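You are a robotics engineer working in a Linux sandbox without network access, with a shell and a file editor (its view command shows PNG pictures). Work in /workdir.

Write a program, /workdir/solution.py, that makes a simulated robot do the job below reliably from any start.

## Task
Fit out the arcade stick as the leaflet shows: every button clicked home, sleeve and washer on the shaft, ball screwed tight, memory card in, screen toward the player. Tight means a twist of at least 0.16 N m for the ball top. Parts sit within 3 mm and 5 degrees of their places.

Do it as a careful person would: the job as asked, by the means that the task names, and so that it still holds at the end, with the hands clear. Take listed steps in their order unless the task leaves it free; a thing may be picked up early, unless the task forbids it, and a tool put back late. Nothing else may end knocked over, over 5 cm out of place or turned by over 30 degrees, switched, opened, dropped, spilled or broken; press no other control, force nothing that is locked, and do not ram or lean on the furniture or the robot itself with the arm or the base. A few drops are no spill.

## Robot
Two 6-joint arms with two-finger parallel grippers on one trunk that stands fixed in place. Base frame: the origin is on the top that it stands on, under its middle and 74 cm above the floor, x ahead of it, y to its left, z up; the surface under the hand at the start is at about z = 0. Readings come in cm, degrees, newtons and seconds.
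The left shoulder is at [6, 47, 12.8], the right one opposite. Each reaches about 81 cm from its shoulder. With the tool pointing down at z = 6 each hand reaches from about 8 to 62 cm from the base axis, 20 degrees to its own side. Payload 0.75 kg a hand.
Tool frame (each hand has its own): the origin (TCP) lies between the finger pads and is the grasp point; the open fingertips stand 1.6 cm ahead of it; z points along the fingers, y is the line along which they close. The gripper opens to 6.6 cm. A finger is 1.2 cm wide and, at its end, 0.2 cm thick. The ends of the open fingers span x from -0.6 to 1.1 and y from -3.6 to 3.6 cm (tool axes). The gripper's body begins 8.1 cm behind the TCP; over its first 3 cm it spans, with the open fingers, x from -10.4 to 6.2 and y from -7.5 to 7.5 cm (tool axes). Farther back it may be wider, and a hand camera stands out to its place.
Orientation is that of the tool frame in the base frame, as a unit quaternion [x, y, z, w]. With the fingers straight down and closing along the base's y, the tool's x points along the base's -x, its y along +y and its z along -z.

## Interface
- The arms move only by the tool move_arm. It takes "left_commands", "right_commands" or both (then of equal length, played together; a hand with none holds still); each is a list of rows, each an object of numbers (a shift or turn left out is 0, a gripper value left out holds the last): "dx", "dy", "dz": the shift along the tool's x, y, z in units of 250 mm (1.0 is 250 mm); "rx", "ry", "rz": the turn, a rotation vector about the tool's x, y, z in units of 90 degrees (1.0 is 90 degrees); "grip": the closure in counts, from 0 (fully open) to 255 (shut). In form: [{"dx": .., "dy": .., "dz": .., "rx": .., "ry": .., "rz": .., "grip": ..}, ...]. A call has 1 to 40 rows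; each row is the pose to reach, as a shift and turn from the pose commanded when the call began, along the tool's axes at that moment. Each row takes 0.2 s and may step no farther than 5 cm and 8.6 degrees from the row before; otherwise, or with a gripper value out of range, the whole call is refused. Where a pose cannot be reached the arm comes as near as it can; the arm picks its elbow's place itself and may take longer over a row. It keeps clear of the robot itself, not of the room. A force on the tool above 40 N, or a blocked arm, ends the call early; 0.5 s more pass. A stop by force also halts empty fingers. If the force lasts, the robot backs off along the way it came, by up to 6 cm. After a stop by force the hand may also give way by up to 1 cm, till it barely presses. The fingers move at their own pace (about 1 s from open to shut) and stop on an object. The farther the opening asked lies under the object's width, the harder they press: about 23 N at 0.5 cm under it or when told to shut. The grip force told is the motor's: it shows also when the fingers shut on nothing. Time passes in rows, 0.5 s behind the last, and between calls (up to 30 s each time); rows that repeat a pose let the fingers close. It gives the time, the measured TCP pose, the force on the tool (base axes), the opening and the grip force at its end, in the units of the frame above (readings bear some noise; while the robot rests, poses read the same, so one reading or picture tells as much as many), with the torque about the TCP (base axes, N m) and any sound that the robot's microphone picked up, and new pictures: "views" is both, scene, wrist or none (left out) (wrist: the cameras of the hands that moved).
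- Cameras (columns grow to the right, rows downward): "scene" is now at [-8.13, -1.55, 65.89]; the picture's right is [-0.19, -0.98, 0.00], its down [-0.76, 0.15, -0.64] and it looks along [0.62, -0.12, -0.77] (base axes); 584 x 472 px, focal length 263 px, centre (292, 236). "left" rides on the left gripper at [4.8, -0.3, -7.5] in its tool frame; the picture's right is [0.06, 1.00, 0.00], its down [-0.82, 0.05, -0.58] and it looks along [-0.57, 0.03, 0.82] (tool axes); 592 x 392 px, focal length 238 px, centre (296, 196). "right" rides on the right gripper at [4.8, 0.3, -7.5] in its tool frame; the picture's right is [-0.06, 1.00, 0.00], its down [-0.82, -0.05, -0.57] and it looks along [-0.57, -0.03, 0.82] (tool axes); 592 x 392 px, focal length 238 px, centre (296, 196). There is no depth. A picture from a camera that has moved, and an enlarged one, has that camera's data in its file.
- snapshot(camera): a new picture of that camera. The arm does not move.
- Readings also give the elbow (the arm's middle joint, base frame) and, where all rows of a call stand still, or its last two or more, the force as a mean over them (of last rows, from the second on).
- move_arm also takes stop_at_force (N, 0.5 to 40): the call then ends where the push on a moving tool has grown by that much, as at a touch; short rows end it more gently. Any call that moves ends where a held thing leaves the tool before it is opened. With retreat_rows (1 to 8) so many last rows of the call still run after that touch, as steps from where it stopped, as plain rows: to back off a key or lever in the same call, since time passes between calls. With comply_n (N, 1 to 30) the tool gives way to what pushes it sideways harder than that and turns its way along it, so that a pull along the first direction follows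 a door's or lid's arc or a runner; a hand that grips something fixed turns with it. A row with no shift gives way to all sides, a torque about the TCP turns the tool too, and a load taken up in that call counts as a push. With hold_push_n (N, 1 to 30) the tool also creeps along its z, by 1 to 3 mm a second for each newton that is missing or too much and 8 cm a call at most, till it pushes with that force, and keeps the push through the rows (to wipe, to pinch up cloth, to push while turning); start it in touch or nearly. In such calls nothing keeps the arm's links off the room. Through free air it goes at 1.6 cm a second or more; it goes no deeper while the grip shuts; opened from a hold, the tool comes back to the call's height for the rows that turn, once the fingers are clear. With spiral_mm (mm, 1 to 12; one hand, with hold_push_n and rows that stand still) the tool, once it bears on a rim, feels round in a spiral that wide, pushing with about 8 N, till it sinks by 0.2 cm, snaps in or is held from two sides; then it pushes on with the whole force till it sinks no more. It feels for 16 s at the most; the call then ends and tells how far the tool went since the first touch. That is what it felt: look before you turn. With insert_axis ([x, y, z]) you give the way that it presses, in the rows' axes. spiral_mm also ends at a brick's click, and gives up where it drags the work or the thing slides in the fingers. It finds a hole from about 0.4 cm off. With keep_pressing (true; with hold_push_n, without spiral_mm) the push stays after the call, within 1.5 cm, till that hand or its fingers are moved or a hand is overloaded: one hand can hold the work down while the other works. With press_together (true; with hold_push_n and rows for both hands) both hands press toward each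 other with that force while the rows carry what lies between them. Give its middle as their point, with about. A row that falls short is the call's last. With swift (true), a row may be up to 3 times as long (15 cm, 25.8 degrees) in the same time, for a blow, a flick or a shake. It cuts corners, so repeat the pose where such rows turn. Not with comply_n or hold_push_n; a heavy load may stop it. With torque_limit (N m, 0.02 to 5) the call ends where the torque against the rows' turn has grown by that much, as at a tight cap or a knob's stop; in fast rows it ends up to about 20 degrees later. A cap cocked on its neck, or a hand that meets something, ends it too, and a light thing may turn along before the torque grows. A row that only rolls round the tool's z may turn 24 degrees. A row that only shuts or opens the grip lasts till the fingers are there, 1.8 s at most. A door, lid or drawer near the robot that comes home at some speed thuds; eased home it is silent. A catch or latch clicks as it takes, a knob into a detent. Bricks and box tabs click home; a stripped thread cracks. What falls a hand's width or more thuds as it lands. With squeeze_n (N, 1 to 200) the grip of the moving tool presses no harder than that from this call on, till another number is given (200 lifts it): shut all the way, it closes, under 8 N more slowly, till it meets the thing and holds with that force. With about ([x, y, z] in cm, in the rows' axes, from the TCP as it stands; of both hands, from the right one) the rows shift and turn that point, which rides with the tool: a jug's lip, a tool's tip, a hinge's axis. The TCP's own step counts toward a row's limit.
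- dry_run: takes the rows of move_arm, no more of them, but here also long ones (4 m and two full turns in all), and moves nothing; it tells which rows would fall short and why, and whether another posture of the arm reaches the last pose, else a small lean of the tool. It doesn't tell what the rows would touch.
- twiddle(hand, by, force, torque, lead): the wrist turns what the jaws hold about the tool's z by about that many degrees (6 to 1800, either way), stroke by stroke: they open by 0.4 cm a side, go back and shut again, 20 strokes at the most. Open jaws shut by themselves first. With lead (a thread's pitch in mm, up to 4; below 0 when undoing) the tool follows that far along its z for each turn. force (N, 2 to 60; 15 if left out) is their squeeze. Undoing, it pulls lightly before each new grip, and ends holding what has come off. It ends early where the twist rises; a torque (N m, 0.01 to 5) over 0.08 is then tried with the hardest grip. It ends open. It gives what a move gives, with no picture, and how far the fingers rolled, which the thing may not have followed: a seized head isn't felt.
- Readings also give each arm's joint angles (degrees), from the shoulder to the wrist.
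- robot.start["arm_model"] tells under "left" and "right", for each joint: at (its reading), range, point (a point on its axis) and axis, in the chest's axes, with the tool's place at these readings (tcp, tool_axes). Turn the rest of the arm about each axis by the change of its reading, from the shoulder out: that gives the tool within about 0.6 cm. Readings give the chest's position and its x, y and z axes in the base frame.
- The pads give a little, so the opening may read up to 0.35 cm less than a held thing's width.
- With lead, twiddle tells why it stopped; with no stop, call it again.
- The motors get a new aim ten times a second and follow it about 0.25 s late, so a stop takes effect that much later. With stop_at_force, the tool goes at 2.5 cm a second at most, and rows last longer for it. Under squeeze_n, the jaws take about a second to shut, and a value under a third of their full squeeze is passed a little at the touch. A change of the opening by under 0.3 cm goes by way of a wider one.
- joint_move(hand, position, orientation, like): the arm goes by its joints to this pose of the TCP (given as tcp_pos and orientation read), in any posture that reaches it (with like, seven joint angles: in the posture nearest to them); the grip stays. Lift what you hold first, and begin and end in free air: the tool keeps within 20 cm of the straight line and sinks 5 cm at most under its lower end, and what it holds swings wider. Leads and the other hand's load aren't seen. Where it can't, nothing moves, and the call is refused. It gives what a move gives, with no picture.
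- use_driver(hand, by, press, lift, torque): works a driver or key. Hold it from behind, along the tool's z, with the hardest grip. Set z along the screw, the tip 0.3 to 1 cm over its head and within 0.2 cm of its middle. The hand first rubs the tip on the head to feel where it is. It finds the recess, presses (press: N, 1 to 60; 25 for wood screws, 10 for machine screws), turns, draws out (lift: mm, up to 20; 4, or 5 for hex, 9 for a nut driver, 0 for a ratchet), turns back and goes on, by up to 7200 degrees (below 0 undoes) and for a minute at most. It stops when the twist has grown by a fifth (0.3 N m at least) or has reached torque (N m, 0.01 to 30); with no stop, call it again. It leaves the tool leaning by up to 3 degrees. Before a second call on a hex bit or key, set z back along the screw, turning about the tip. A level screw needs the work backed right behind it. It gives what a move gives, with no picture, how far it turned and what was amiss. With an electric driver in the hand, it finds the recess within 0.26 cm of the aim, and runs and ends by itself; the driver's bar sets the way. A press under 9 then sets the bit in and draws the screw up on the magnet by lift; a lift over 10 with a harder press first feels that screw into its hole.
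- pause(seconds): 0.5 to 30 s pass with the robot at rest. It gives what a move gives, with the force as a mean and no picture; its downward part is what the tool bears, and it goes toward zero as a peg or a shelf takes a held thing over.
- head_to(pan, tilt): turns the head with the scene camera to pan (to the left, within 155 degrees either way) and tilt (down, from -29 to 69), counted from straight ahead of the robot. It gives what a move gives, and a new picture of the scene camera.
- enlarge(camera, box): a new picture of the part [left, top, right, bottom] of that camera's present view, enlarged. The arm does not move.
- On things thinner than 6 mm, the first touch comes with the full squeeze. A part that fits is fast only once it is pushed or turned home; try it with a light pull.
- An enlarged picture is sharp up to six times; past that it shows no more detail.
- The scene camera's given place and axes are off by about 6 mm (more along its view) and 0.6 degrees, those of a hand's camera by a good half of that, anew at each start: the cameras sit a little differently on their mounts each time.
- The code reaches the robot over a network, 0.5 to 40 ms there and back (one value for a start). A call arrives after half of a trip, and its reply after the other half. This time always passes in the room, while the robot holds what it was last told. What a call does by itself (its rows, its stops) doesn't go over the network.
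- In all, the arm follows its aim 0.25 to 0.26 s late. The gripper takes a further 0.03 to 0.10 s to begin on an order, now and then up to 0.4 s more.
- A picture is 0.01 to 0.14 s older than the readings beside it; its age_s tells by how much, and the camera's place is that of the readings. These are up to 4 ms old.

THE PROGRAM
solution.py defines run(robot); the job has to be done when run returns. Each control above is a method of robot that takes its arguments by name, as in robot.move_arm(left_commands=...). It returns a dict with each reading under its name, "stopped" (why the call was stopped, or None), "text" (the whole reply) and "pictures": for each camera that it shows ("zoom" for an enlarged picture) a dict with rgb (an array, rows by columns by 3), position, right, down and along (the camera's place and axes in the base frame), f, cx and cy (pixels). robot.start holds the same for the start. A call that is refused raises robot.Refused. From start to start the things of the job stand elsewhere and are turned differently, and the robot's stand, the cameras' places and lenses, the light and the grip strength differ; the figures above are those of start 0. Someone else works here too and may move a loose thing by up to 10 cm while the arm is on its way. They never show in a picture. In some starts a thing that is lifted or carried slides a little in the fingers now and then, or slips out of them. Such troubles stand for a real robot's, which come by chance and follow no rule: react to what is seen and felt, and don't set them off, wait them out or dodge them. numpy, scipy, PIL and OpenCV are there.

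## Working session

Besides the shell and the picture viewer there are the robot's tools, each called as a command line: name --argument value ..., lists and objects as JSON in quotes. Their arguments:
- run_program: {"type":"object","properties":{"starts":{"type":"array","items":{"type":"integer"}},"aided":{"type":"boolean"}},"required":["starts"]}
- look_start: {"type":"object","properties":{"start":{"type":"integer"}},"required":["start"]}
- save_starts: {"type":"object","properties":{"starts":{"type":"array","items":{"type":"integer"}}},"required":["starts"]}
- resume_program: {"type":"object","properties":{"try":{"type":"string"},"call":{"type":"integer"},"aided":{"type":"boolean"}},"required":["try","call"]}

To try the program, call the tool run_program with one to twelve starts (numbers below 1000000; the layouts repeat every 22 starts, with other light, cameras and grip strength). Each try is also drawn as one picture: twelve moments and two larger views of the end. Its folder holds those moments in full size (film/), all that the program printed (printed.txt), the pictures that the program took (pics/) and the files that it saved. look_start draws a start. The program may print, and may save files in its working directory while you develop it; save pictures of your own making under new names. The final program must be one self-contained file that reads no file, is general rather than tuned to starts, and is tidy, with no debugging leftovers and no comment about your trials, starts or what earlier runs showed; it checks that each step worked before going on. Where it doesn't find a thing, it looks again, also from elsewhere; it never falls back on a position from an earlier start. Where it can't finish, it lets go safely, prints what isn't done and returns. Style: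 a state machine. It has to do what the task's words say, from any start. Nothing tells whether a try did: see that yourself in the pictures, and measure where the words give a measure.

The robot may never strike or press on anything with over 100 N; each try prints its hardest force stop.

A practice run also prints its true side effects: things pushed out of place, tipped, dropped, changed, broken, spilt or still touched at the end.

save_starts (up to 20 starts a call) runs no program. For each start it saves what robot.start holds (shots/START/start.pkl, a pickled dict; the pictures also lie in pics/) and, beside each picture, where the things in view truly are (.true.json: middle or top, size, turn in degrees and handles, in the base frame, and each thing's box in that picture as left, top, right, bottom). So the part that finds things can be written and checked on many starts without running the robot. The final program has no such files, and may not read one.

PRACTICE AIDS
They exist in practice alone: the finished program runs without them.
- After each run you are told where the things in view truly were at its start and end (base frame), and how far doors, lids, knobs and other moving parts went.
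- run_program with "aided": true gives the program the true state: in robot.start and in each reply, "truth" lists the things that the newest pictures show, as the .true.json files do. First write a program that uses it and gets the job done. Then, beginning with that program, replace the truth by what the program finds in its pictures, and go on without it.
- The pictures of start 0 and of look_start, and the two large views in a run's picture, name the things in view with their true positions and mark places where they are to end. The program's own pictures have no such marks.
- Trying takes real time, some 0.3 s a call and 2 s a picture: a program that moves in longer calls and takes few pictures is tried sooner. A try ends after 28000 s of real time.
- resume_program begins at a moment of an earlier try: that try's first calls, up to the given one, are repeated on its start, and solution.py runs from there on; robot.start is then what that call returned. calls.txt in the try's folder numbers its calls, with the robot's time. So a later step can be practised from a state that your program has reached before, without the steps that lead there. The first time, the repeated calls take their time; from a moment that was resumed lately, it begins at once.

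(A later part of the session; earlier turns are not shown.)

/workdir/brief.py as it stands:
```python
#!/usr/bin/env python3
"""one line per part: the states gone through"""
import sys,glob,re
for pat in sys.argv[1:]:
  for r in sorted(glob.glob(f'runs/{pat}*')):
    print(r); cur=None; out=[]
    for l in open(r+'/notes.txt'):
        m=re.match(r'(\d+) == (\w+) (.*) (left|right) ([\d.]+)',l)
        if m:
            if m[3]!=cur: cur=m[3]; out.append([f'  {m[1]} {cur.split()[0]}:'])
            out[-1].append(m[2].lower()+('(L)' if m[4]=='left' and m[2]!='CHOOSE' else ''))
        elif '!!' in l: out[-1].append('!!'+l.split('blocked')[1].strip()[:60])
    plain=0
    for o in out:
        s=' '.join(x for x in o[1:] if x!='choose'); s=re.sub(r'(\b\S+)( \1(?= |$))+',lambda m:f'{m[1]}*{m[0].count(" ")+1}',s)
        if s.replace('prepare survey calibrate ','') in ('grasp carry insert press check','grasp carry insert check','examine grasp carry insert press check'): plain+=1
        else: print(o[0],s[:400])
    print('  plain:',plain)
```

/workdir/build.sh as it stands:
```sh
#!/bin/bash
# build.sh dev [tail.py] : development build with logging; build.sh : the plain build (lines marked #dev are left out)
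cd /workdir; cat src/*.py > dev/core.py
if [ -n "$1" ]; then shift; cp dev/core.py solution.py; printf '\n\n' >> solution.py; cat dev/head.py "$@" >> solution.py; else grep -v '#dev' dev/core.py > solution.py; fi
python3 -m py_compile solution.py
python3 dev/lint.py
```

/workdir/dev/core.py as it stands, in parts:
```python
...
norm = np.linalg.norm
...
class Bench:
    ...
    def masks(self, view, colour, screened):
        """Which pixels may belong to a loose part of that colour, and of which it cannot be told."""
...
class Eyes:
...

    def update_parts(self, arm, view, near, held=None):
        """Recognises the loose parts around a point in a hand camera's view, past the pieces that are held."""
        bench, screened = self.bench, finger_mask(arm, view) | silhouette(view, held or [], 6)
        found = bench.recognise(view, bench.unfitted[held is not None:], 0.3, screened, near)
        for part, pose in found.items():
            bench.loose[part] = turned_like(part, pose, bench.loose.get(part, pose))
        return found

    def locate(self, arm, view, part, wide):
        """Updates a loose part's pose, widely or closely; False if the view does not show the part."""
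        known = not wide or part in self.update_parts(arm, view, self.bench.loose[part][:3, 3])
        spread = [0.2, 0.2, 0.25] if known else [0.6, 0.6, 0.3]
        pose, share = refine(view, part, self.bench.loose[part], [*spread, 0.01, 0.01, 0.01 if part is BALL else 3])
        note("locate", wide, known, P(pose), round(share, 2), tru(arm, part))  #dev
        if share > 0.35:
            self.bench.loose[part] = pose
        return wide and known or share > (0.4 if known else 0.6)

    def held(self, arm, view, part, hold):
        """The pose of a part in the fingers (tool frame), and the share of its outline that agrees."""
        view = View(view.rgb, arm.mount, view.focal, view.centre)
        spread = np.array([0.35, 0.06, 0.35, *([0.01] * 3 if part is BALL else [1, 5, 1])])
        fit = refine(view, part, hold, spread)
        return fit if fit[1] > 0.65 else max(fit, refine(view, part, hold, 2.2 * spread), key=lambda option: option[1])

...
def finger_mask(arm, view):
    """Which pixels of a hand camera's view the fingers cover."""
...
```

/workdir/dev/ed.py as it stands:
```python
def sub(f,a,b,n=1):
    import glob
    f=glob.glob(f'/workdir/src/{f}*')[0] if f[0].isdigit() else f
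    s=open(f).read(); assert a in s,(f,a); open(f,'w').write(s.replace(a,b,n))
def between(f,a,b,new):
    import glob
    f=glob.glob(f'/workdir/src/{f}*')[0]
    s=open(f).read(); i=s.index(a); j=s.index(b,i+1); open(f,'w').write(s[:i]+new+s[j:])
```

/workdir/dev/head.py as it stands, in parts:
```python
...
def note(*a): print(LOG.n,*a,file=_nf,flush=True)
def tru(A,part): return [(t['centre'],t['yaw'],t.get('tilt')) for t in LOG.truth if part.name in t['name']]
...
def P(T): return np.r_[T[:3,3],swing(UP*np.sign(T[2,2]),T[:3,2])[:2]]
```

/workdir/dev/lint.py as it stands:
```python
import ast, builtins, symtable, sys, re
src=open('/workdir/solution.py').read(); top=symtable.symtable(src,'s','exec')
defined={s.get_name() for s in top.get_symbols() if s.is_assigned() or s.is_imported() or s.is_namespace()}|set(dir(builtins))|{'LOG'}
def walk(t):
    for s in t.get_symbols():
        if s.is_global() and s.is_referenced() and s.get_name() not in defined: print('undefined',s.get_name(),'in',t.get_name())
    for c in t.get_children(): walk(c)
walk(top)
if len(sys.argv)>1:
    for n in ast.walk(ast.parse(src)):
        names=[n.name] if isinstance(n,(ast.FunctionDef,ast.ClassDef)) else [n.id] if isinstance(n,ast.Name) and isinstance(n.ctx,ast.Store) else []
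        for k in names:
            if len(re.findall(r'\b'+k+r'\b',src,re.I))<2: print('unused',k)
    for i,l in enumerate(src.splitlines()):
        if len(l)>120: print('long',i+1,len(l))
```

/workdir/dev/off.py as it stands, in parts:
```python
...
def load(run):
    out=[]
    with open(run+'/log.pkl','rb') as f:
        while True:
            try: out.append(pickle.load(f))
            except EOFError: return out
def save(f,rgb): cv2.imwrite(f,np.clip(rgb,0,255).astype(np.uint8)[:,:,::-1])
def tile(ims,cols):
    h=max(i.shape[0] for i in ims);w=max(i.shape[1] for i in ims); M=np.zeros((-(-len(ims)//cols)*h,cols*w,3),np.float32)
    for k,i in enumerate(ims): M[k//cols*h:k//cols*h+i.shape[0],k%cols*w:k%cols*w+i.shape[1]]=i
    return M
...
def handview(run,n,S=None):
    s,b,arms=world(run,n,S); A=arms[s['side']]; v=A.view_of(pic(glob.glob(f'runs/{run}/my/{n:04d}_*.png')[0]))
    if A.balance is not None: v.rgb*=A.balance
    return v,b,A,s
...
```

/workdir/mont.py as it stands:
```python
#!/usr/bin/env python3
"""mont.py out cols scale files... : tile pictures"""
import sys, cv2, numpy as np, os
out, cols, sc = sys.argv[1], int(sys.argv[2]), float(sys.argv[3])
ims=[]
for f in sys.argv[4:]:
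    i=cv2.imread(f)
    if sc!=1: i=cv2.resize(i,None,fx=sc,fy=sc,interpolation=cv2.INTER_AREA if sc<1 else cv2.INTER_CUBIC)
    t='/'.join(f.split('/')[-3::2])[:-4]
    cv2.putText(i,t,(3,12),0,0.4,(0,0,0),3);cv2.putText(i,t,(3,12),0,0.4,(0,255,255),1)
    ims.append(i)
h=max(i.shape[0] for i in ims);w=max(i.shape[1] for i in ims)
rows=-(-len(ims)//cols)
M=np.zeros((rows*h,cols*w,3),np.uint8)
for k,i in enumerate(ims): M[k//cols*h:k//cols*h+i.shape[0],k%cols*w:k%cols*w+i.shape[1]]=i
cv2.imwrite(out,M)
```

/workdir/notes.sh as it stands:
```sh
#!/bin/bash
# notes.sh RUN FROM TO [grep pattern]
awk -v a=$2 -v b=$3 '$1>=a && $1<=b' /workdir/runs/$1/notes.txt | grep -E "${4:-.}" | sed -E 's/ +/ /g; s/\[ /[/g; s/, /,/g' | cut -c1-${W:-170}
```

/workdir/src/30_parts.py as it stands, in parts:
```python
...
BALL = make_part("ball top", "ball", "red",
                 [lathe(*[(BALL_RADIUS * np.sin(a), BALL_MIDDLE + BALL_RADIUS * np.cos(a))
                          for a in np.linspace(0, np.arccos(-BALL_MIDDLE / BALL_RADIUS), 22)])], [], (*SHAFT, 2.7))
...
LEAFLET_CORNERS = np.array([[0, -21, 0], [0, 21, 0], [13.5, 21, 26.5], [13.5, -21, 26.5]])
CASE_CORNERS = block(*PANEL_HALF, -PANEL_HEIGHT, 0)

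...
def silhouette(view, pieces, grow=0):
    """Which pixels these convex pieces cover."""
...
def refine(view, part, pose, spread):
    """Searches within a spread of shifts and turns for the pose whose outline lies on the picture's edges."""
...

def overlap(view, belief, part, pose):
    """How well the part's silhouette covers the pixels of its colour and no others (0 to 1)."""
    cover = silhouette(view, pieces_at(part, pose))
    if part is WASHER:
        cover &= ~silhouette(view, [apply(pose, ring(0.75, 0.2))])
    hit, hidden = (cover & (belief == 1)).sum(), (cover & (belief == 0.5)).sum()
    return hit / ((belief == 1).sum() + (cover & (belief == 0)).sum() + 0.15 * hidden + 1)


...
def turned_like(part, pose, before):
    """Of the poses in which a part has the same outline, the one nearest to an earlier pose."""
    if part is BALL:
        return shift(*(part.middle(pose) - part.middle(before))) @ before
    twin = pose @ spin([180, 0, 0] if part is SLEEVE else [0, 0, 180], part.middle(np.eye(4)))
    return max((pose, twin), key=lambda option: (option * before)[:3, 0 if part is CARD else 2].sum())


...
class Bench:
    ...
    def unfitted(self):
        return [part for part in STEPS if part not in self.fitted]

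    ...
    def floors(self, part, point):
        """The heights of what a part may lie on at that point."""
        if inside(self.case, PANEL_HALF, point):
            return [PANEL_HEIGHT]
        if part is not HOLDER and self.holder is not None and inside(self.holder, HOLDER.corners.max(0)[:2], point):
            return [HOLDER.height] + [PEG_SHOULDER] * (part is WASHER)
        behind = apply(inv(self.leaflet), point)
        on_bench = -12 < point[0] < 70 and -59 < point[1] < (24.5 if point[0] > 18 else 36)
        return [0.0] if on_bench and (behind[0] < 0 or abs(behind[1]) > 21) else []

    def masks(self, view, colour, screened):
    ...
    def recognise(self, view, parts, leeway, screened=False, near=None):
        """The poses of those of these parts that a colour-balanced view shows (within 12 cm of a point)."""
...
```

```bash
cd /workdir && ./brief.py 026; W=140 ./notes.sh 026_start5 0 999 "aimed|lowered|circled|first|pulled|stroke|twist|over_seat| in |put|choose"
```

```text
runs/026_start5
  1 washer: prepare calibrate(L) grasp(L) carry(L) insert(L) check(L)
  38 ball: examine(L) grasp carry insert thread screw*7 tighten check finish
  plain: 0
1 choose 4.4 left 0.5 [23.83 10.6 3.03 -0. -0. ]
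9 choose 2.4 left 0.5 [23.83 10.6 3.03 -0. -0. ]
29 aimed [0.21 0.06 3.49 0.31 -0.89]
30 lowered [0.2 0.08 2.51 0.07 -0.1 ] [2.1 -2.9 6.4] [([26.4,-4.7,7.9],-110.0,5)]
31 circled 0.08 [-0.03 -0. 1.76 -0.14 0.21] [-0.8 1.4 -1. ] [([26.3,-4.5,7.2],-110.0,5)]
34 in True [0.01 -0.02 1.2 -0.02 -0.18] [1.5 -2.6 0. ] [([26.3,-4.5,6.6],-110.0,5)]
38 over_seat [-0.07 -0.05 0.05 -0.15 0.03] 0.91
43 choose 0.9 right 0.0 [10.71 3.46 1.55 0. -0. ]
63 aimed [-0.13 0.08 4.05 -0.31 0.47]
64 lowered [0.07 0.15 3.34 -0.53 -0.57] [-0.8 -3.8 -0.6] [([26.4,-4.6,10.3],111.0,0)]
65 first stroke [0.05 0.23 3.23 -0.56 -0.47] [0.7 0. -1.7] [([26.4,-4.6,10.2],1.0,0)]
67 pulled [0.12 0.02 3.28 -0.5 -0.87] [0.8 0.8 -2.1] [([26.4,-4.6,10.2],0.0,0)]
69 free twist -0.008849101535397728
70 over_seat [0.02 -0.01 0.51 -0.07 -0.01] 0.94
73 stroke True 0.03855452865064694 [-0.5 -2.8 -0.9] [([26.4,-4.6,10.2],61.0,0)]
75 free twist 0.06113558055730861
76 over_seat [0.01 -0.01 0.45 -0.01 0.01] 0.95
79 stroke True 0.04130407586258664 [0.1 -0.7 -0.1] [([26.4,-4.6,10.1],131.0,0)]
81 free twist -0.007958275438087907
82 over_seat [0.01 -0.01 0.36 0.02 -0. ] 0.91
85 stroke True 0.05612111013291579 [0.1 -0.1 0.3] [([26.4,-4.6,10.0],-164.0,0)]
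87 free twist 0.030108533555925205
88 over_seat [0.01 -0.01 0.27 -0.01 -0.04] 0.94
91 stroke True 0.0386243376723851 [1.3 0.3 1.2] [([26.3,-4.6,9.9],-97.0,0)]
93 free twist 0.0025999139750527652
94 over_seat [0.01 -0.01 0.19 -0.01 -0.01] 0.95
97 stroke True 0.039561946504157786 [1.4 3.7 0.6] [([26.3,-4.6,9.8],-31.0,0)]
99 free twist -0.0017693082004936068
100 over_seat [0. -0.01 0.12 -0.02 -0.01] 0.89
103 stroke True 0.036758523708244714 [1.3 -0.7 -0.8] [([26.3,-4.6,9.7],32.0,0)]
105 free twist -0.0017757239309827459
106 over_seat [0.01 -0.01 0.04 -0.02 0.05] 0.94
109 stroke False -0.08808006927244927 [-0.1 1.8 1.2] [([26.3,-4.6,9.7],124.0,0)]
111 free twist 0.02620406717097612
112 over_seat [-0.04 0.01 -0.03 -0.01 -0.01] 0.92
123 twists [0.23 0.27 0.29 0.29 0.3 0.3 0.35 0.36 0.4 ] [([26.3,-4.6,9.7],111.0,0)]
127 over_seat [-0.02 0.03 -0.13 0.01 0.03] 0.92
```

View /workdir/runs/026_start5/film.png

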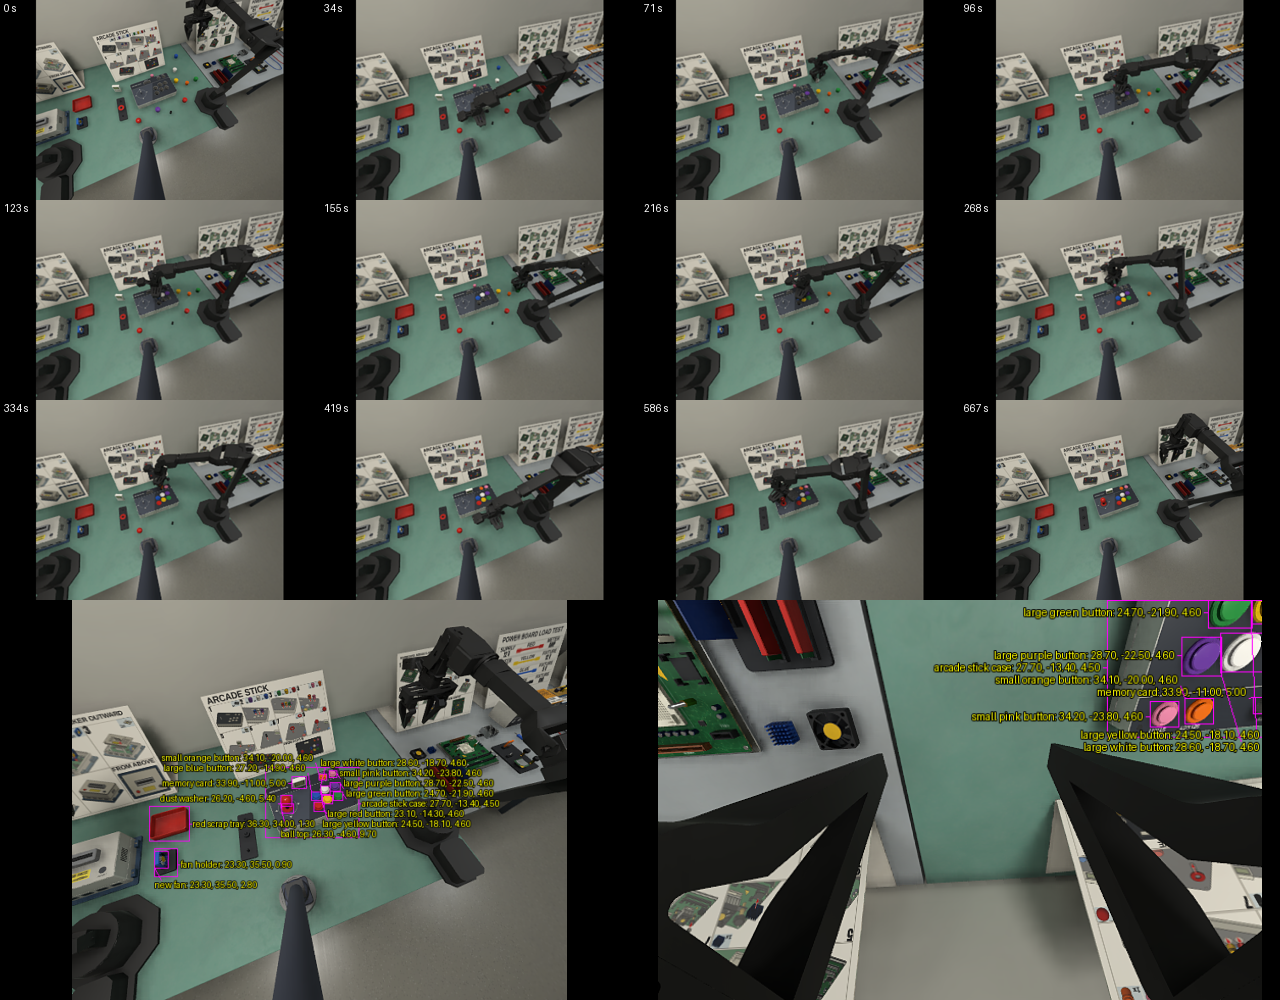

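```bash
cd /workdir && rm -f /tmp/m?.png; cat > /tmp/a.py <<'E'
from off import *
ims=[]
for run,n in (('024_start1',286),('024_start1',296),('024_start3',274),('024_start3',311),('024_start7',278),('024_start1',49)):
    v,b,A,s=handview(run,n); A.opening=6.6
    m,h=b.masks(v,'white',finger_mask(A,v)); im=v.rgb.copy(); im[m]=im[m]*.5+[127,0,127]; im[h]*=.6
    ims+=[np.vstack([v.rgb[20:260,150:440],im[20:260,150:440]])]
save('/tmp/m1.png',tile(ims,6))
E
./py /tmp/a.py
```

```text
(no output)
```

View /tmp/m1.png

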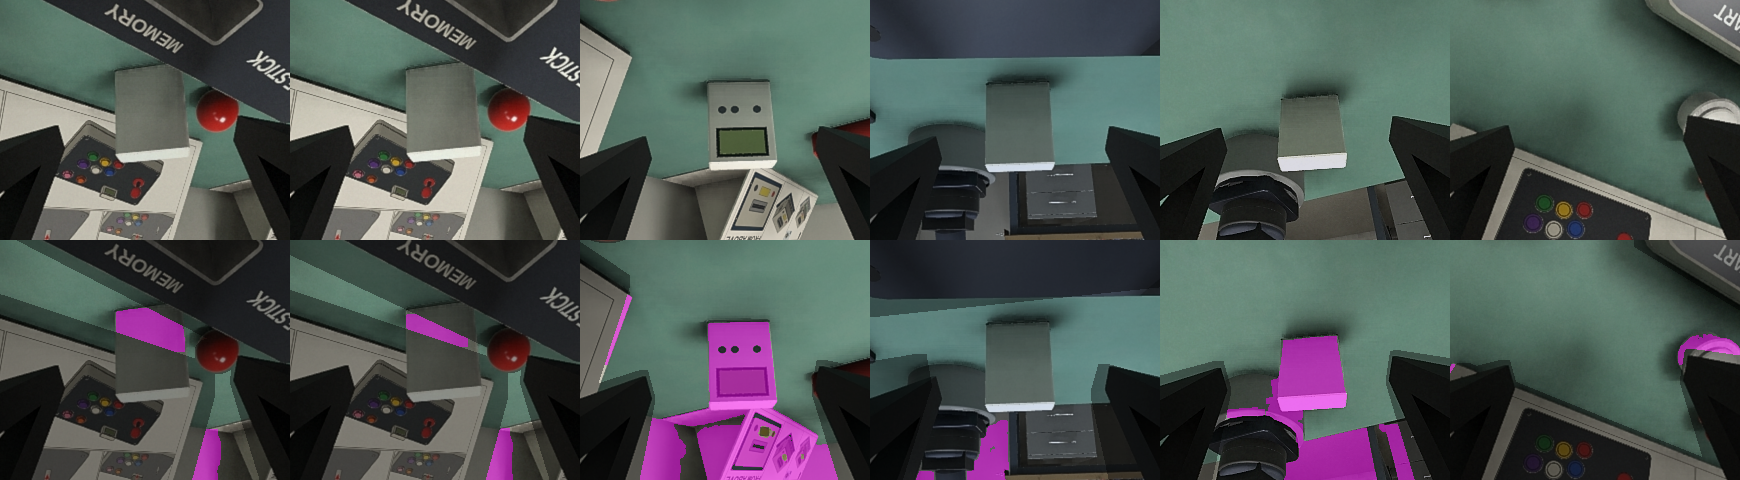

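```bash
cd /workdir && cat > /tmp/e.py <<'E'
from ed import *
between('60','    def update_parts','    def held','''    def update_parts(self, arm, view, near, held=None):
        """Recognises the loose parts around a point in a hand camera's view, past the pieces that are held.

        Gives, for each part found, the share of its outline that agrees."""
        bench, screened, shares = self.bench, finger_mask(arm, view) | silhouette(view, held or [], 6), {}
        for part, pose in bench.recognise(view, bench.unfitted[held is not None:], 0.3, screened, near).items():
            pose, share = refine_lying(view, part, pose, 0.2)
            if share > 0.45:
                bench.loose[part], shares[part] = turned_like(part, pose, bench.loose.get(part, pose)), share
        return shares

    def locate(self, arm, view, part, wide):
        """Updates a loose part's pose, widely or closely; False if the view does not show the part."""
        pose, share = refine_lying(view, part, self.bench.loose[part], 0.7 if wide else 0.2)
        rival = self.update_parts(arm, view, pose[:3, 3]).get(part, 0) if wide else 0
        note("locate", wide, round(rival, 2), round(share, 2), P(pose), tru(arm, part))  #dev
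        if share > max(rival + 0.05, 0.55 if wide else 0.4):
            self.bench.loose[part] = pose
            return True
        return rival > 0

''')
sub('30','''def overlap(view''','''def refine_lying(view, part, pose, spread):
    """The same for a part that lies on something level, within that many cm."""
    return refine(view, part, pose, [spread, spread, 0.25, 0.01, 0.01, 0.01 if part is BALL else 2 + 5 * spread])


def overlap(view''')
sub('30','''        on_bench = -12 < point[0] < 70 and -59 < point[1] < (24.5 if point[0] > 18 else 36)
''','''        on_bench = -12 < point[0] < 70 and -59 < point[1] < (24.5 if point[0] > 18 else 36)
        on_bench &= norm(np.abs(point[:2]) - ARM_FOOT) > 11
''')
sub('30','''CASE_CORNERS =''','''ARM_FOOT = (6, 47)
CASE_CORNERS =''')
E
./py /tmp/e.py; sed -i 's/norm(np.abs(point\[:2\]) - ARM_FOOT) > 11/norm([point[0] - 6, abs(point[1]) - 47]) > 11/; /^ARM_FOOT/d' src/30_parts.py; ./build.sh dev
```

```text
(no output)
```

run_program --starts '[0,2,4,6,8,9,10,29]' --aided true

```text
start 0: the program ran to its end; ended at 992 s after 723 calls; force stops 0; side effects: none; picture: runs/027_start0/film.png
truly, at the start (base frame, cm): arcade stick case middle [26.4, -18.9, 4.5], turned 179.0 degrees; shaft sleeve middle [36.0, 13.1, 1.3], turned -81.0 degrees; dust washer middle [25.0, -3.0, 1.9], turned -89.0 degrees; memory card middle [33.3, 17.3, 3.3], turned 4.0 degrees; large red button middle [43.9, -41.3, 1.5], turned -6.0 degrees; large yellow button middle [48.3, -21.7, 1.5], turned 59.0 degrees; large green button middle [36.5, -37.3, 1.5], turned -29.0 degrees; large blue button middle [41.8, -3.7, 1.5], turned 20.0 degrees; large white button middle [47.4, -31.8, 1.5], turned -69.0 degrees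; large purple button middle [16.5, -38.0, 1.5], turned -53.0 degrees; small orange button middle [37.5, 1.7, 1.5], turned 71.0 degrees; small pink button middle [47.1, -8.2, 1.5], turned -80.0 degrees; ball top middle [47.7, -1.9, 1.6], turned 18.0 degrees; red scrap tray middle [41.3, 34.0, 1.3], turned -90.0 degrees; new fan middle [28.3, 35.5, 2.8], turned -90.0 degrees; fan holder middle [28.3, 35.5, 0.9], turned -90.0 degrees
truly, at the end (base frame, cm): arcade stick case middle [26.9, -18.5, 4.5], turned -179.0 degrees; shaft sleeve middle [35.6, -17.1, 6.6], turned -97.0 degrees; dust washer middle [35.7, -17.2, 5.4], turned -28.0 degrees; memory card middle [29.2, -24.6, 5.0], turned -179.0 degrees; large red button middle [26.0, -13.9, 4.6], turned 19.0 degrees; large yellow button middle [22.2, -15.3, 4.6], turned 55.0 degrees; large green button middle [18.4, -15.3, 4.6], turned 18.0 degrees; large blue button middle [25.3, -17.9, 4.6], turned 35.0 degrees; large white button middle [21.6, -19.3, 4.6], turned -67.0 degrees; large purple button middle [17.8, -19.4, 4.6], turned -28.0 degrees; small orange button middle [20.2, -24.8, 4.6], turned 77.0 degrees; small pink button middle [16.4, -24.9, 4.6], turned -59.0 degrees; ball top middle [35.6, -17.1, 9.7], turned 57.0 degrees; new fan middle [28.3, 35.5, 2.8], turned -90.0 degrees; fan holder middle [28.3, 35.5, 0.9], turned -90.0 degrees; memory module middle [25.0, -62.5, 2.4], turned 0.0 degrees
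The arcade stick is fitted out.

start 2: the program ran to its end; ended at 617 s after 457 calls; force stops 0; side effects: none; picture: runs/027_start2/film.png
truly, at the start (base frame, cm): arcade stick case middle [35.5, -19.1, 4.5], turned -94.0 degrees; shaft sleeve middle [33.1, 12.3, 1.3], turned -136.0 degrees; dust washer middle [33.2, 0.6, 1.9], turned -84.0 degrees; memory card middle [46.1, 1.8, 3.3], turned -125.0 degrees; large red button middle [20.1, -49.0, 1.5], turned 37.0 degrees; large yellow button middle [55.7, -43.7, 1.5], turned 157.0 degrees; large green button middle [48.8, -22.4, 1.5], turned 3.0 degrees; large blue button middle [12.7, -18.2, 1.5], turned 138.0 degrees; large white button middle [31.8, -55.5, 1.5], turned -152.0 degrees; large purple button middle [38.9, -41.8, 1.5], turned 137.0 degrees; small orange button middle [37.6, -51.1, 1.5], turned 172.0 degrees; small pink button middle [21.9, -37.4, 1.5], turned 24.0 degrees; ball top middle [20.5, -1.2, 1.6], turned -109.0 degrees; leaflet middle [64.2, 48.0, 13.3], turned -90.0 degrees; new fan middle [28.3, 30.5, 2.8], turned -90.0 degrees; red scrap tray middle [41.3, 29.0, 1.3], turned -90.0 degrees
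truly, at the end (base frame, cm): arcade stick case middle [35.7, -19.3, 4.5], turned -95.0 degrees; shaft sleeve middle [35.2, -10.4, 6.6], turned -158.0 degrees; dust washer middle [35.1, -10.4, 5.4], turned -133.0 degrees; memory card middle [42.0, -17.5, 5.0], turned -95.0 degrees; large red button middle [31.0, -19.7, 4.6], turned 92.0 degrees; large yellow button middle [32.0, -23.6, 4.6], turned -83.0 degrees; large green button middle [31.7, -27.4, 4.6], turned -129.0 degrees; large blue button middle [35.0, -20.7, 4.6], turned 131.0 degrees; large white button middle [35.9, -24.6, 4.6], turned -19.0 degrees; large purple button middle [35.6, -28.4, 4.6], turned 147.0 degrees; small orange button middle [41.3, -26.5, 4.6], turned -145.0 degrees; small pink button middle [41.0, -30.3, 4.6], turned 29.0 degrees; ball top middle [35.2, -10.4, 9.7], turned 16.0 degrees; new fan middle [28.3, 30.5, 2.8], turned -90.0 degrees; fan holder middle [28.3, 30.5, 0.9], turned -90.0 degrees; memory module middle [25.0, -67.6, 2.4], turned 0.0 degrees
The arcade stick is fitted out.

start 4: the program ran to its end; ended at 707 s after 496 calls; force stops 0; side effects: none; picture: runs/027_start4/film.png
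truly, at the start (base frame, cm): arcade stick case middle [31.2, -12.3, 4.5], turned -87.0 degrees; shaft sleeve middle [49.4, -2.7, 1.3], turned 60.0 degrees; dust washer middle [30.4, 11.0, 1.9], turned -84.0 degrees; memory card middle [48.9, -16.0, 3.3], turned 4.0 degrees; large red button middle [25.3, -30.2, 1.5], turned 169.0 degrees; large yellow button middle [13.5, -32.1, 1.5], turned -110.0 degrees; large green button middle [37.4, -48.4, 1.5], turned -56.0 degrees; large blue button middle [15.2, -14.3, 1.5], turned -97.0 degrees; large white button middle [48.4, -44.9, 1.5], turned 138.0 degrees; large purple button middle [45.0, -23.0, 1.5], turned 116.0 degrees; small orange button middle [32.3, -42.2, 1.5], turned 53.0 degrees; small pink button middle [42.8, -31.8, 1.5], turned 72.0 degrees; ball top middle [51.5, 12.8, 1.6], turned -164.0 degrees; red scrap tray middle [41.3, 34.0, 1.3], turned -90.0 degrees; new fan middle [28.3, 35.5, 2.8], turned -90.0 degrees; fan holder middle [28.3, 35.5, 0.9], turned -90.0 degrees
truly, at the end (base frame, cm): arcade stick case middle [31.2, -12.2, 4.5], turned -87.0 degrees; shaft sleeve middle [29.5, -3.5, 6.6], turned 39.0 degrees; dust washer middle [29.5, -3.5, 5.4], turned -35.0 degrees; memory card middle [37.3, -9.7, 5.0], turned -87.0 degrees; large red button middle [26.7, -13.3, 4.6], turned 164.0 degrees; large yellow button middle [28.2, -17.0, 4.6], turned -118.0 degrees; large green button middle [28.4, -20.8, 4.6], turned -12.0 degrees; large blue button middle [30.7, -13.8, 4.6], turned -110.0 degrees; large white button middle [32.2, -17.5, 4.6], turned -171.0 degrees; large purple button middle [32.4, -21.3, 4.6], turned 145.0 degrees; small orange button middle [37.8, -18.7, 4.6],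 turned 81.0 degrees; small pink button middle [38.0, -22.5, 4.6], turned 82.0 degrees; ball top middle [29.5, -3.5, 9.7], turned -114.0 degrees; new fan middle [28.3, 35.5, 2.8], turned -90.0 degrees; fan holder middle [28.3, 35.5, 0.9], turned -90.0 degrees; memory module middle [25.0, -62.6, 2.4], turned 0.0 degrees
The arcade stick is fitted out.

start 6: the program ran to its end; ended at 463 s after 352 calls; force stops 0; side effects: stick sleeve is still touched; picture: runs/027_start6/film.png
truly, at the start (base frame, cm): arcade stick case middle [31.9, -17.3, 4.5], turned -89.0 degrees; shaft sleeve middle [19.3, -18.5, 1.3], turned -38.0 degrees; dust washer middle [39.8, 1.6, 1.9], turned -86.0 degrees; memory card middle [44.9, -24.5, 3.3], turned 83.0 degrees; large red button middle [40.6, -39.2, 1.5], turned 123.0 degrees; large yellow button middle [46.3, -36.2, 1.5], turned -175.0 degrees; large green button middle [13.7, -25.6, 1.5], turned -136.0 degrees; large blue button middle [18.5, -48.3, 1.5], turned -72.0 degrees; large white button middle [42.9, -50.6, 1.5], turned 9.0 degrees; large purple button middle [52.1, -42.4, 1.5], turned 37.0 degrees; small orange button middle [22.9, -35.3, 1.5], turned -94.0 degrees; small pink button middle [34.3, -44.2, 1.5], turned -144.0 degrees; ball top middle [27.4, 10.1, 1.6], turned -127.0 degrees; leaflet middle [64.2, 48.0, 13.3], turned -90.0 degrees; new fan middle [28.3, 30.5, 2.8], turned -90.0 degrees; red scrap tray middle [41.3, 29.0, 1.3], turned -90.0 degrees
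truly, at the end (base frame, cm): arcade stick case middle [31.9, -17.3, 4.5], turned -89.0 degrees; shaft sleeve middle [29.6, -47.0, 25.0], turned -97.0 degrees; dust washer middle [39.8, 1.6, 1.9], turned -86.0 degrees; memory card middle [38.1, -15.0, 5.0], turned -89.0 degrees; large red button middle [27.3, -18.2, 4.6], turned 151.0 degrees; large yellow button middle [28.7, -22.0, 4.6], turned -169.0 degrees; large green button middle [28.7, -25.8, 4.6], turned -170.0 degrees; large blue button middle [31.3, -18.8, 4.6], turned -19.0 degrees; large white button middle [32.7, -22.6, 4.6], turned 70.0 degrees; large purple button middle [32.7, -26.4, 4.6], turned 172.0 degrees; small orange button middle [38.2, -24.0, 4.6], turned -101.0 degrees; small pink button middle [38.3, -27.8, 4.6], turned -101.0 degrees; ball top middle [27.4, 10.1, 1.6], turned -127.0 degrees; new fan middle [28.3, 30.5, 2.8], turned -90.0 degrees; fan holder middle [28.3, 30.5, 0.9], turned -90.0 degrees; red scrap tray middle [41.3, 29.0, 1.3], turned -90.0 degrees
sleeve: PUT_DOWN was cut short (no place to lay it down)
sleeve: PUT_DOWN was cut short (no place to lay it down)
sleeve: PUT_DOWN was cut short (no place to lay it down)
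sleeve: PUT_DOWN was cut short (no place to lay it down)
sleeve: PUT_DOWN was cut short (no place to lay it down)
sleeve: PUT_DOWN was cut short (no place to lay it down)
sleeve: PUT_DOWN was cut short (no place to lay it down)
sleeve: RECOVER was cut short (out of reach)
sleeve: RECOVER was cut short (out of reach)
sleeve: RECOVER was cut short (out of reach)
sleeve: RECOVER was cut short (out of reach)
sleeve: RECOVER was cut short (out of reach)
sleeve: RECOVER was cut short (out of reach)
sleeve: no progress in RECOVER
sleeve: FINISH was cut short (no place to lay it down)
sleeve: FINISH was cut short (no place to lay it down)
sleeve: FINISH was cut short (no place to lay it down)
Not done: sleeve, washer, ball top

start 8: the program ran to its end; ended at 664 s after 476 calls; force stops 0; side effects: none; picture: runs/027_start8/film.png
truly, at the start (base frame, cm): arcade stick case middle [32.6, -14.6, 4.5], turned -83.0 degrees; shaft sleeve middle [47.3, 0.7, 1.3], turned 3.0 degrees; dust washer middle [34.1, 9.0, 1.9], turned -98.0 degrees; memory card middle [41.0, 21.3, 3.3], turned -116.0 degrees; large red button middle [31.9, -49.2, 1.5], turned 55.0 degrees; large yellow button middle [35.8, -36.4, 1.5], turned 127.0 degrees; large green button middle [47.9, -16.7, 1.5], turned 122.0 degrees; large blue button middle [15.6, -29.5, 1.5], turned -109.0 degrees; large white button middle [47.2, -48.1, 1.5], turned 105.0 degrees; large purple button middle [17.4, -17.3, 1.5], turned -133.0 degrees; small orange button middle [28.5, -41.8, 1.5], turned 179.0 degrees; small pink button middle [47.8, -33.0, 1.5], turned 152.0 degrees; ball top middle [49.4, -9.2, 1.6], turned -90.0 degrees; peg holder middle [34.1, 9.0, 1.2], turned -98.0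 degrees; leaflet middle [62.8, -15.4, 13.3], turned -89.0 degrees; red scrap tray middle [41.3, 34.0, 1.3], turned -90.0 degrees
truly, at the end (base frame, cm): arcade stick case middle [32.4, -14.8, 4.5], turned -82.0 degrees; shaft sleeve middle [29.9, -6.3, 6.6], turned -30.0 degrees; dust washer middle [29.9, -6.3, 5.4], turned -107.0 degrees; memory card middle [38.2, -11.7, 5.0], turned -82.0 degrees; large red button middle [27.9, -16.2, 4.6], turned 112.0 degrees; large yellow button middle [29.8, -19.8, 4.6], turned 165.0 degrees; large green button middle [30.3, -23.5, 4.6], turned 108.0 degrees; large blue button middle [32.0, -16.3, 4.6], turned -93.0 degrees; large white button middle [33.8, -19.9, 4.6], turned 159.0 degrees; large purple button middle [34.4, -23.7, 4.6], turned -171.0 degrees; small orange button middle [39.5, -20.6, 4.6], turned -134.0 degrees; small pink button middle [40.0, -24.4, 4.6], turned 156.0 degrees; ball top middle [29.9, -6.2, 9.7], turned -79.0 degrees; new fan middle [28.3, 35.5, 2.8], turned -90.0 degrees; fan holder middle [28.3, 35.5, 0.9], turned -90.0 degrees; memory module middle [25.0, -62.5, 2.4], turned 0.0 degrees
The arcade stick is fitted out.

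start 9: the program ran to its end; ended at 776 s after 584 calls; force stops 0; side effects: none; picture: runs/027_start9/film.png
truly, at the start (base frame, cm): arcade stick case middle [29.1, -15.8, 4.5], turned -93.0 degrees; shaft sleeve middle [9.1, 7.5, 0.7], turned 73.0 degrees; dust washer middle [18.9, 5.4, 1.9], turned -85.0 degrees; memory card middle [17.2, 14.2, 3.3], turned 179.0 degrees; large red button middle [13.7, -10.7, 1.5], turned 45.0 degrees; large yellow button middle [41.4, -34.8, 1.5], turned -36.0 degrees; large green button middle [13.8, -35.9, 1.5], turned -69.0 degrees; large blue button middle [45.2, -24.5, 1.5], turned -9.0 degrees; large white button middle [10.5, -23.8, 1.5], turned -60.0 degrees; large purple button middle [43.6, -14.4, 1.5], turned -148.0 degrees; small orange button middle [27.6, -46.8, 1.5], turned 7.0 degrees; small pink button middle [39.1, 4.7, 1.5], turned 2.0 degrees; ball top middle [25.3, 0.1, 1.7], turned -17.0 degrees; peg holder middle [18.9, 5.4, 1.2], turned -85.0 degrees; leaflet middle [59.8, -16.0, 13.3], turned -89.0 degrees; new fan middle [23.3, 35.5, 2.8], turned -90.0 degrees
truly, at the end (base frame, cm): arcade stick case middle [29.1, -15.8, 4.5], turned -93.0 degrees; shaft sleeve middle [44.6, -47.7, 0.7], turned 89.0 degrees; dust washer middle [18.9, 5.4, 1.9], turned -85.0 degrees; memory card middle [35.4, -13.9, 5.0], turned -93.0 degrees; large red button middle [24.5, -16.4, 4.6], turned 10.0 degrees; large yellow button middle [25.6, -20.2, 4.6], turned -15.0 degrees; large green button middle [25.4, -24.0, 4.6], turned -81.0 degrees; large blue button middle [28.4, -17.3, 4.6], turned 0.0 degrees; large white button middle [29.5, -21.1, 4.6], turned -80.0 degrees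; large purple button middle [29.3, -24.9, 4.6], turned -156.0 degrees; small orange button middle [34.9, -22.9, 4.6], turned 50.0 degrees; small pink button middle [34.8, -26.7, 4.6], turned -13.0 degrees; ball top middle [25.3, 0.1, 1.7], turned -17.0 degrees; new fan middle [23.3, 35.5, 2.8], turned -90.0 degrees; fan holder middle [23.3, 35.5, 0.9], turned -90.0 degrees; red scrap tray middle [36.3, 34.0, 1.3], turned -90.0 degrees
sleeve: no progress in GRASP
Not done: sleeve, washer, ball top

start 10: the program ran to its end; ended at 361 s after 186 calls; force stops 0; side effects: none; picture: runs/027_start10/film.png
truly, at the start (base frame, cm): arcade stick case middle [23.6, -13.4, 4.5], turned -102.0 degrees; shaft sleeve middle [46.5, 3.3, 1.3], turned -149.0 degrees; dust washer middle [25.1, 10.5, 1.9], turned -105.0 degrees; memory card middle [42.5, 4.3, 3.3], turned -82.0 degrees; large red button middle [27.0, -37.9, 1.5], turned 146.0 degrees; large yellow button middle [42.7, -33.8, 1.5], turned 24.0 degrees; large green button middle [17.0, -34.7, 1.5], turned 65.0 degrees; large blue button middle [41.6, -41.1, 1.5], turned 78.0 degrees; large white button middle [51.4, -33.2, 1.5], turned 156.0 degrees; large purple button middle [24.5, -46.4, 1.5], turned -12.0 degrees; small orange button middle [35.8, -34.8, 1.5], turned -118.0 degrees; small pink button middle [40.8, -24.6, 1.5], turned 166.0 degrees; ball top middle [42.3, -6.8, 1.6], turned -48.0 degrees; leaflet middle [59.1, 53.0, 13.3], turned -90.0 degrees; red scrap tray middle [36.3, 34.0, 1.3], turned -90.0 degrees; processor fan middle [35.0, -63.5, 0.8], turned -90.0 degrees
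truly, at the end (base frame, cm): arcade stick case middle [23.6, -13.4, 4.5], turned -102.0 degrees; dust washer middle [25.1, 10.5, 1.9], turned -105.0 degrees; memory card middle [42.5, 4.3, 3.3], turned -82.0 degrees; large red button middle [27.0, -37.9, 1.5], turned 146.0 degrees; large yellow button middle [42.7, -33.8, 1.5], turned 24.0 degrees; large green button middle [17.0, -34.7, 1.5], turned 65.0 degrees; large blue button middle [41.6, -41.1, 1.5], turned 78.0 degrees; large purple button middle [22.3, -22.5, 4.6], turned 48.0 degrees; small orange button middle [35.8, -34.8, 1.5], turned -118.0 degrees; small pink button middle [40.8, -24.6, 1.5], turned 166.0 degrees; ball top middle [42.3, -6.8, 1.6], turned -48.0 degrees; new fan middle [23.3, 35.5, 2.8], turned -90.0 degrees; fan holder middle [23.3, 35.5, 0.9], turned -90.0 degrees; red scrap tray middle [36.3, 34.0, 1.3], turned -90.0 degrees; memory module middle [20.0, -62.5, 2.4], turned 0.0 degrees; processor fan middle [35.0, -63.5, 0.8], turned -90.0 degrees
white button: CARRY was cut short (stopped in row 9 (right hand): the held thing left the tool; the commanded pose is now the measured one)
white button: no progress in SEARCH
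Not done: white button, blue button, green button, yellow button, red button, pink button, orange button, memory card, sleeve, washer, ball top

start 29: the program ran to its end; ended at 886 s after 587 calls; force stops 1, the hardest at 40 N; side effects: none; picture: runs/027_start29/film.png
truly, at the start (base frame, cm): arcade stick case middle [27.9, -13.2, 4.5], turned -91.0 degrees; shaft sleeve middle [37.6, 7.7, 1.3], turned 62.0 degrees; dust washer middle [22.1, 10.2, 1.9], turned -95.0 degrees; memory card middle [5.6, -8.4, 3.3], turned -109.0 degrees; large red button middle [18.3, -37.8, 1.5], turned 8.0 degrees; large yellow button middle [30.6, -31.8, 1.5], turned 65.0 degrees; large green button middle [44.0, -32.6, 1.5], turned -87.0 degrees; large blue button middle [42.3, -26.1, 1.5], turned -7.0 degrees; large white button middle [44.2, -18.2, 1.5], turned 87.0 degrees; large purple button middle [38.3, -34.6, 1.5], turned -1.0 degrees; small orange button middle [44.3, -13.1, 1.5], turned 111.0 degrees; small pink button middle [27.7, -43.5, 1.5], turned 45.0 degrees; ball top middle [36.9, 13.8, 1.6], turned 12.0 degrees; leaflet middle [59.2, 53.0, 13.3], turned -90.0 degrees; red scrap tray middle [36.3, 34.0, 1.3], turned -90.0 degrees; new fan middle [23.3, 35.5, 2.8], turned -90.0 degrees
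truly, at the end (base frame, cm): arcade stick case middle [27.9, -13.2, 4.5], turned -91.0 degrees; shaft sleeve middle [26.9, -4.4, 6.6], turned -10.0 degrees; dust washer middle [26.9, -4.3, 5.4], turned 150.0 degrees; memory card middle [34.2, -11.1, 5.0], turned -91.0 degrees; large red button middle [23.3, -13.9, 4.6], turned 25.0 degrees; large yellow button middle [24.5, -17.7, 4.6], turned 49.0 degrees; large green button middle [24.5, -21.5, 4.6], turned -106.0 degrees; large blue button middle [27.3, -14.7, 4.6], turned -57.0 degrees; large white button middle [28.5, -18.5, 4.6], turned 79.0 degrees; large purple button middle [28.5, -22.3, 4.6], turned 26.0 degrees; small orange button middle [34.0, -20.1, 4.6], turned 111.0 degrees; small pink button middle [33.9, -23.9, 4.6], turned 77.0 degrees; ball top middle [26.9, -4.4, 9.7], turned 55.0 degrees; new fan middle [23.3, 35.5, 2.8], turned -90.0 degrees; fan holder middle [23.3, 35.5, 0.9], turned -90.0 degrees; red scrap tray middle [36.3, 34.0, 1.3], turned -90.0 degrees
washer: PUT_DOWN was cut short (out of reach)
ball top: INSERT was cut short (stopped in row 5 (left hand): the force on the tool passed its limit at 40 N (the readings are from after the stop); the commanded pose is now the measured one)
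The arcade stick is fitted out.
```

```bash
cd /workdir; ./brief.py 027; ./notes.sh 027_start10 45 75
```

```text
runs/027_start0
  276 memory: examine calibrate(L) grasp(L) put_down(L) examine(L) grasp carry insert*3 press check
  392 washer: grasp carry insert*5 put_down grasp carry insert*3 check
  508 ball: examine grasp put_down examine grasp carry insert thread screw*2 tighten screw tighten screw*2 tighten screw tighten screw*4 tighten check finish
  plain: 9
runs/027_start10
  43 white: grasp carry !!stopped in row 9 (right hand): the held thing left the tool; recover survey search*10 survey search*5 calibrate(L) search(L) search*4 survey(L) search(L) search*6 search(L) search*2 survey search*10 survey finish
  plain: 1
runs/027_start2
  376 ball: examine grasp carry insert thread screw*7 tighten check finish
  plain: 11
runs/027_start29
  79 blue: grasp*2 carry insert press check
  269 memory: survey search*10 survey examine survey examine grasp carry insert press check
  352 sleeve: calibrate(L) grasp(L) carry(L) insert(L) check(L)
  386 washer: grasp(L) carry(L) insert(L)*5 put_down(L) !!out of reach recover(L) put_down(L) grasp carry insert check
  496 ball: examine grasp(L) carry(L) insert(L) !!stopped in row 5 (left hand): the force on the tool passed i recover(L) carry(L) insert(L) thread(L) screw(L)*7 tighten(L) check(L) finish(L)
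  plain: 7
runs/027_start4
  314 sleeve: grasp survey grasp carry insert check
  350 washer: calibrate(L) grasp(L) carry(L) insert(L) check(L)
  387 ball: examine(L) grasp(L) put_down(L) examine(L) grasp carry insert thread screw*7 tighten check finish
  plain: 9
runs/027_start6
  270 memory: examine grasp carry insert press check*2
  316 sleeve: grasp put_down !!no place to lay it down recover put_down !!no place to lay it down recover put_down !!no place to lay it down recover put_down !!no place to lay it down recover put_down !!no place to lay it down recover put_down !!no place to lay it down recover put_down !!no place to lay it down recover !!out of reach recover !!out of reach recover !!out of reach recover !!out of reach recover !
  plain: 8
runs/027_start8
  261 memory: examine calibrate(L) examine(L) grasp(L) put_down(L) examine(L) grasp carry insert press check
  360 washer: grasp(L) carry(L) insert(L) check(L)
  388 ball: examine(L) grasp carry insert thread screw*7 tighten check finish
  plain: 9
runs/027_start9
  311 sleeve: grasp put_down grasp put_down grasp put_down grasp put_down grasp put_down grasp put_down grasp put_down grasp put_down grasp put_down grasp put_down grasp put_down grasp put_down finish
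  plain: 9
45 locate True 0.99 0.99 [51.38 -33.45 0.05 0. 0. ] [([51.4,-33.2,1.5],156.0,0)]
47 locate False 0 0.96 [51.4 -33.45 0.03 0.02 -0.01] [([51.4,-33.2,1.5],156.0,0)]
50 gripped [0.02 -0.11 0.04 -0.19 0.21] 3.2 3.35 hold [0.13 0.01 3.11 0.22 -0.2 ]
52 held [0.08 0.01 3.06 -0.26 0.6 ] 0.74 3.2
52 == CARRY white button right 81.0
52 carry 0.0 [23.24 -18.93 7.67 0.43 -0.48] [58.58 1.53 118.47 -0.22 59.37 -1.2 ]
53 !! blocked stopped in row 9 (right hand): the held thing left the tool; the commanded pose is now the measured one
53 == RECOVER white button right 83.4
55 == SURVEY white button right 85.5
62 survey True {'yellow': [42.5,-34.2,-0.0],'green ': [16.6,-34.8,-0.0],'orange': [35.5,-35.1,-0.0],'red bu': [26.7,-38.1,-0.1],'blue b': [41.3,-41.5,-0.0],'pink b': [40.
62 == CHOOSE white button right 91.5
62 == SEARCH white button right 91.5
64 == CHOOSE white button right 100.9
64 == SEARCH white button right 100.9
66 == CHOOSE white button right 105.0
66 == SEARCH white button right 105.0
68 == CHOOSE white button right 108.2
68 == SEARCH white button right 108.2
70 == CHOOSE white button right 111.9
70 == SEARCH white button right 111.9
72 == CHOOSE white button right 116.9
72 == SEARCH white button right 116.9
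74 == CHOOSE white button right 121.9
74 == SEARCH white button right 121.9
```

```bash
cd /workdir && rm -f /tmp/m?.png; cat > /tmp/a.py <<'E'
from off import *
L=load('runs/027_start10')
for n,name,kw,r in L[52:57]: print(n,name,r.get('right_tcp_pos'),r.get('right_grip_width'),[l for l in r['text'].splitlines() if 'heard' in l or 'stopped' in l])
print([(n,t['centre'],t.get('tilt')) for n,_,_,r in L for t in r.get('truth',[]) if 'white' in t['name'] and n>50][:8])
E
./py /tmp/a.py; ls runs/027_start10/my | sed -n '1,200p' | grep png | tr '\n' ' ' | cut -c1-900; ls runs/027_start10/film; ./mont.py /tmp/m1.png 2 1.3 runs/027_start10/my/0055_right.png runs/027_start10/my/0058_scene.png runs/027_start10/my/0064_right.png runs/027_start10/my/0061_zoom.png
```

```text
52 snapshot None None []
53 move_arm [50.67, -31.94, 13.88] 0.0 ['stopped in row 9 (right hand): the held thing left the tool; the commanded pose is now the measured one']
54 move_arm [50.87, -31.96, 18.44] 0.0 []
55 snapshot None None []
56 move_arm [30.33, -46.7, 22.33] 6.6 []
[(51, [51.4, -33.0, 4.6], 1), (52, [51.4, -33.0, 4.6], 1), (53, [55.8, -26.3, 1.9], 84), (54, [55.8, -26.3, 1.9], 84), (55, [55.8, -26.3, 1.9], 84), (56, [55.8, -26.3, 1.9], 84), (57, [55.8, -26.3, 1.9], 84), (58, [55.8, -26.3, 1.9], 84)]
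0000_left.png 0000_right.png 0000_scene.png 0003_scene.png 0004_zoom.png 0005_zoom.png 0006_zoom.png 0007_zoom.png 0009_right.png 0011_right.png 0013_right.png 0015_right.png 0017_right.png 0022_right.png 0024_right.png 0026_right.png 0027_zoom.png 0031_right.png 0035_right.png 0043_right.png 0045_right.png 0047_right.png 0052_right.png 0055_right.png 0058_scene.png 0059_zoom.png 0060_zoom.png 0061_zoom.png 0062_zoom.png 0064_right.png 0066_right.png 0068_right.png 0070_right.png 0072_right.png 0074_right.png 0076_right.png 0078_right.png 0080_right.png 0082_right.png 0085_scene.png 0086_zoom.png 0087_zoom.png 0088_zoom.png 0089_zoom.png 0091_right.png 0093_right.png 0095_right.png 0097_right.png 0101_left.png 0103_left.png 0105_left.png 0109_right.png 0111_right.png 0113_right.png 0115_right.png 0119_left.png 0122_scene.png 0123_zoom.png 0124_zoom.png 0125_zoom.png 0126_zoom.png 0129_ri
00_0s.png
01_22s.png
02_50s.png
03_70s.png
04_92s.png
05_117s.png
06_143s.png
07_176s.png
08_223s.png
09_268s.png
10_326s.png
11_361s.png
```

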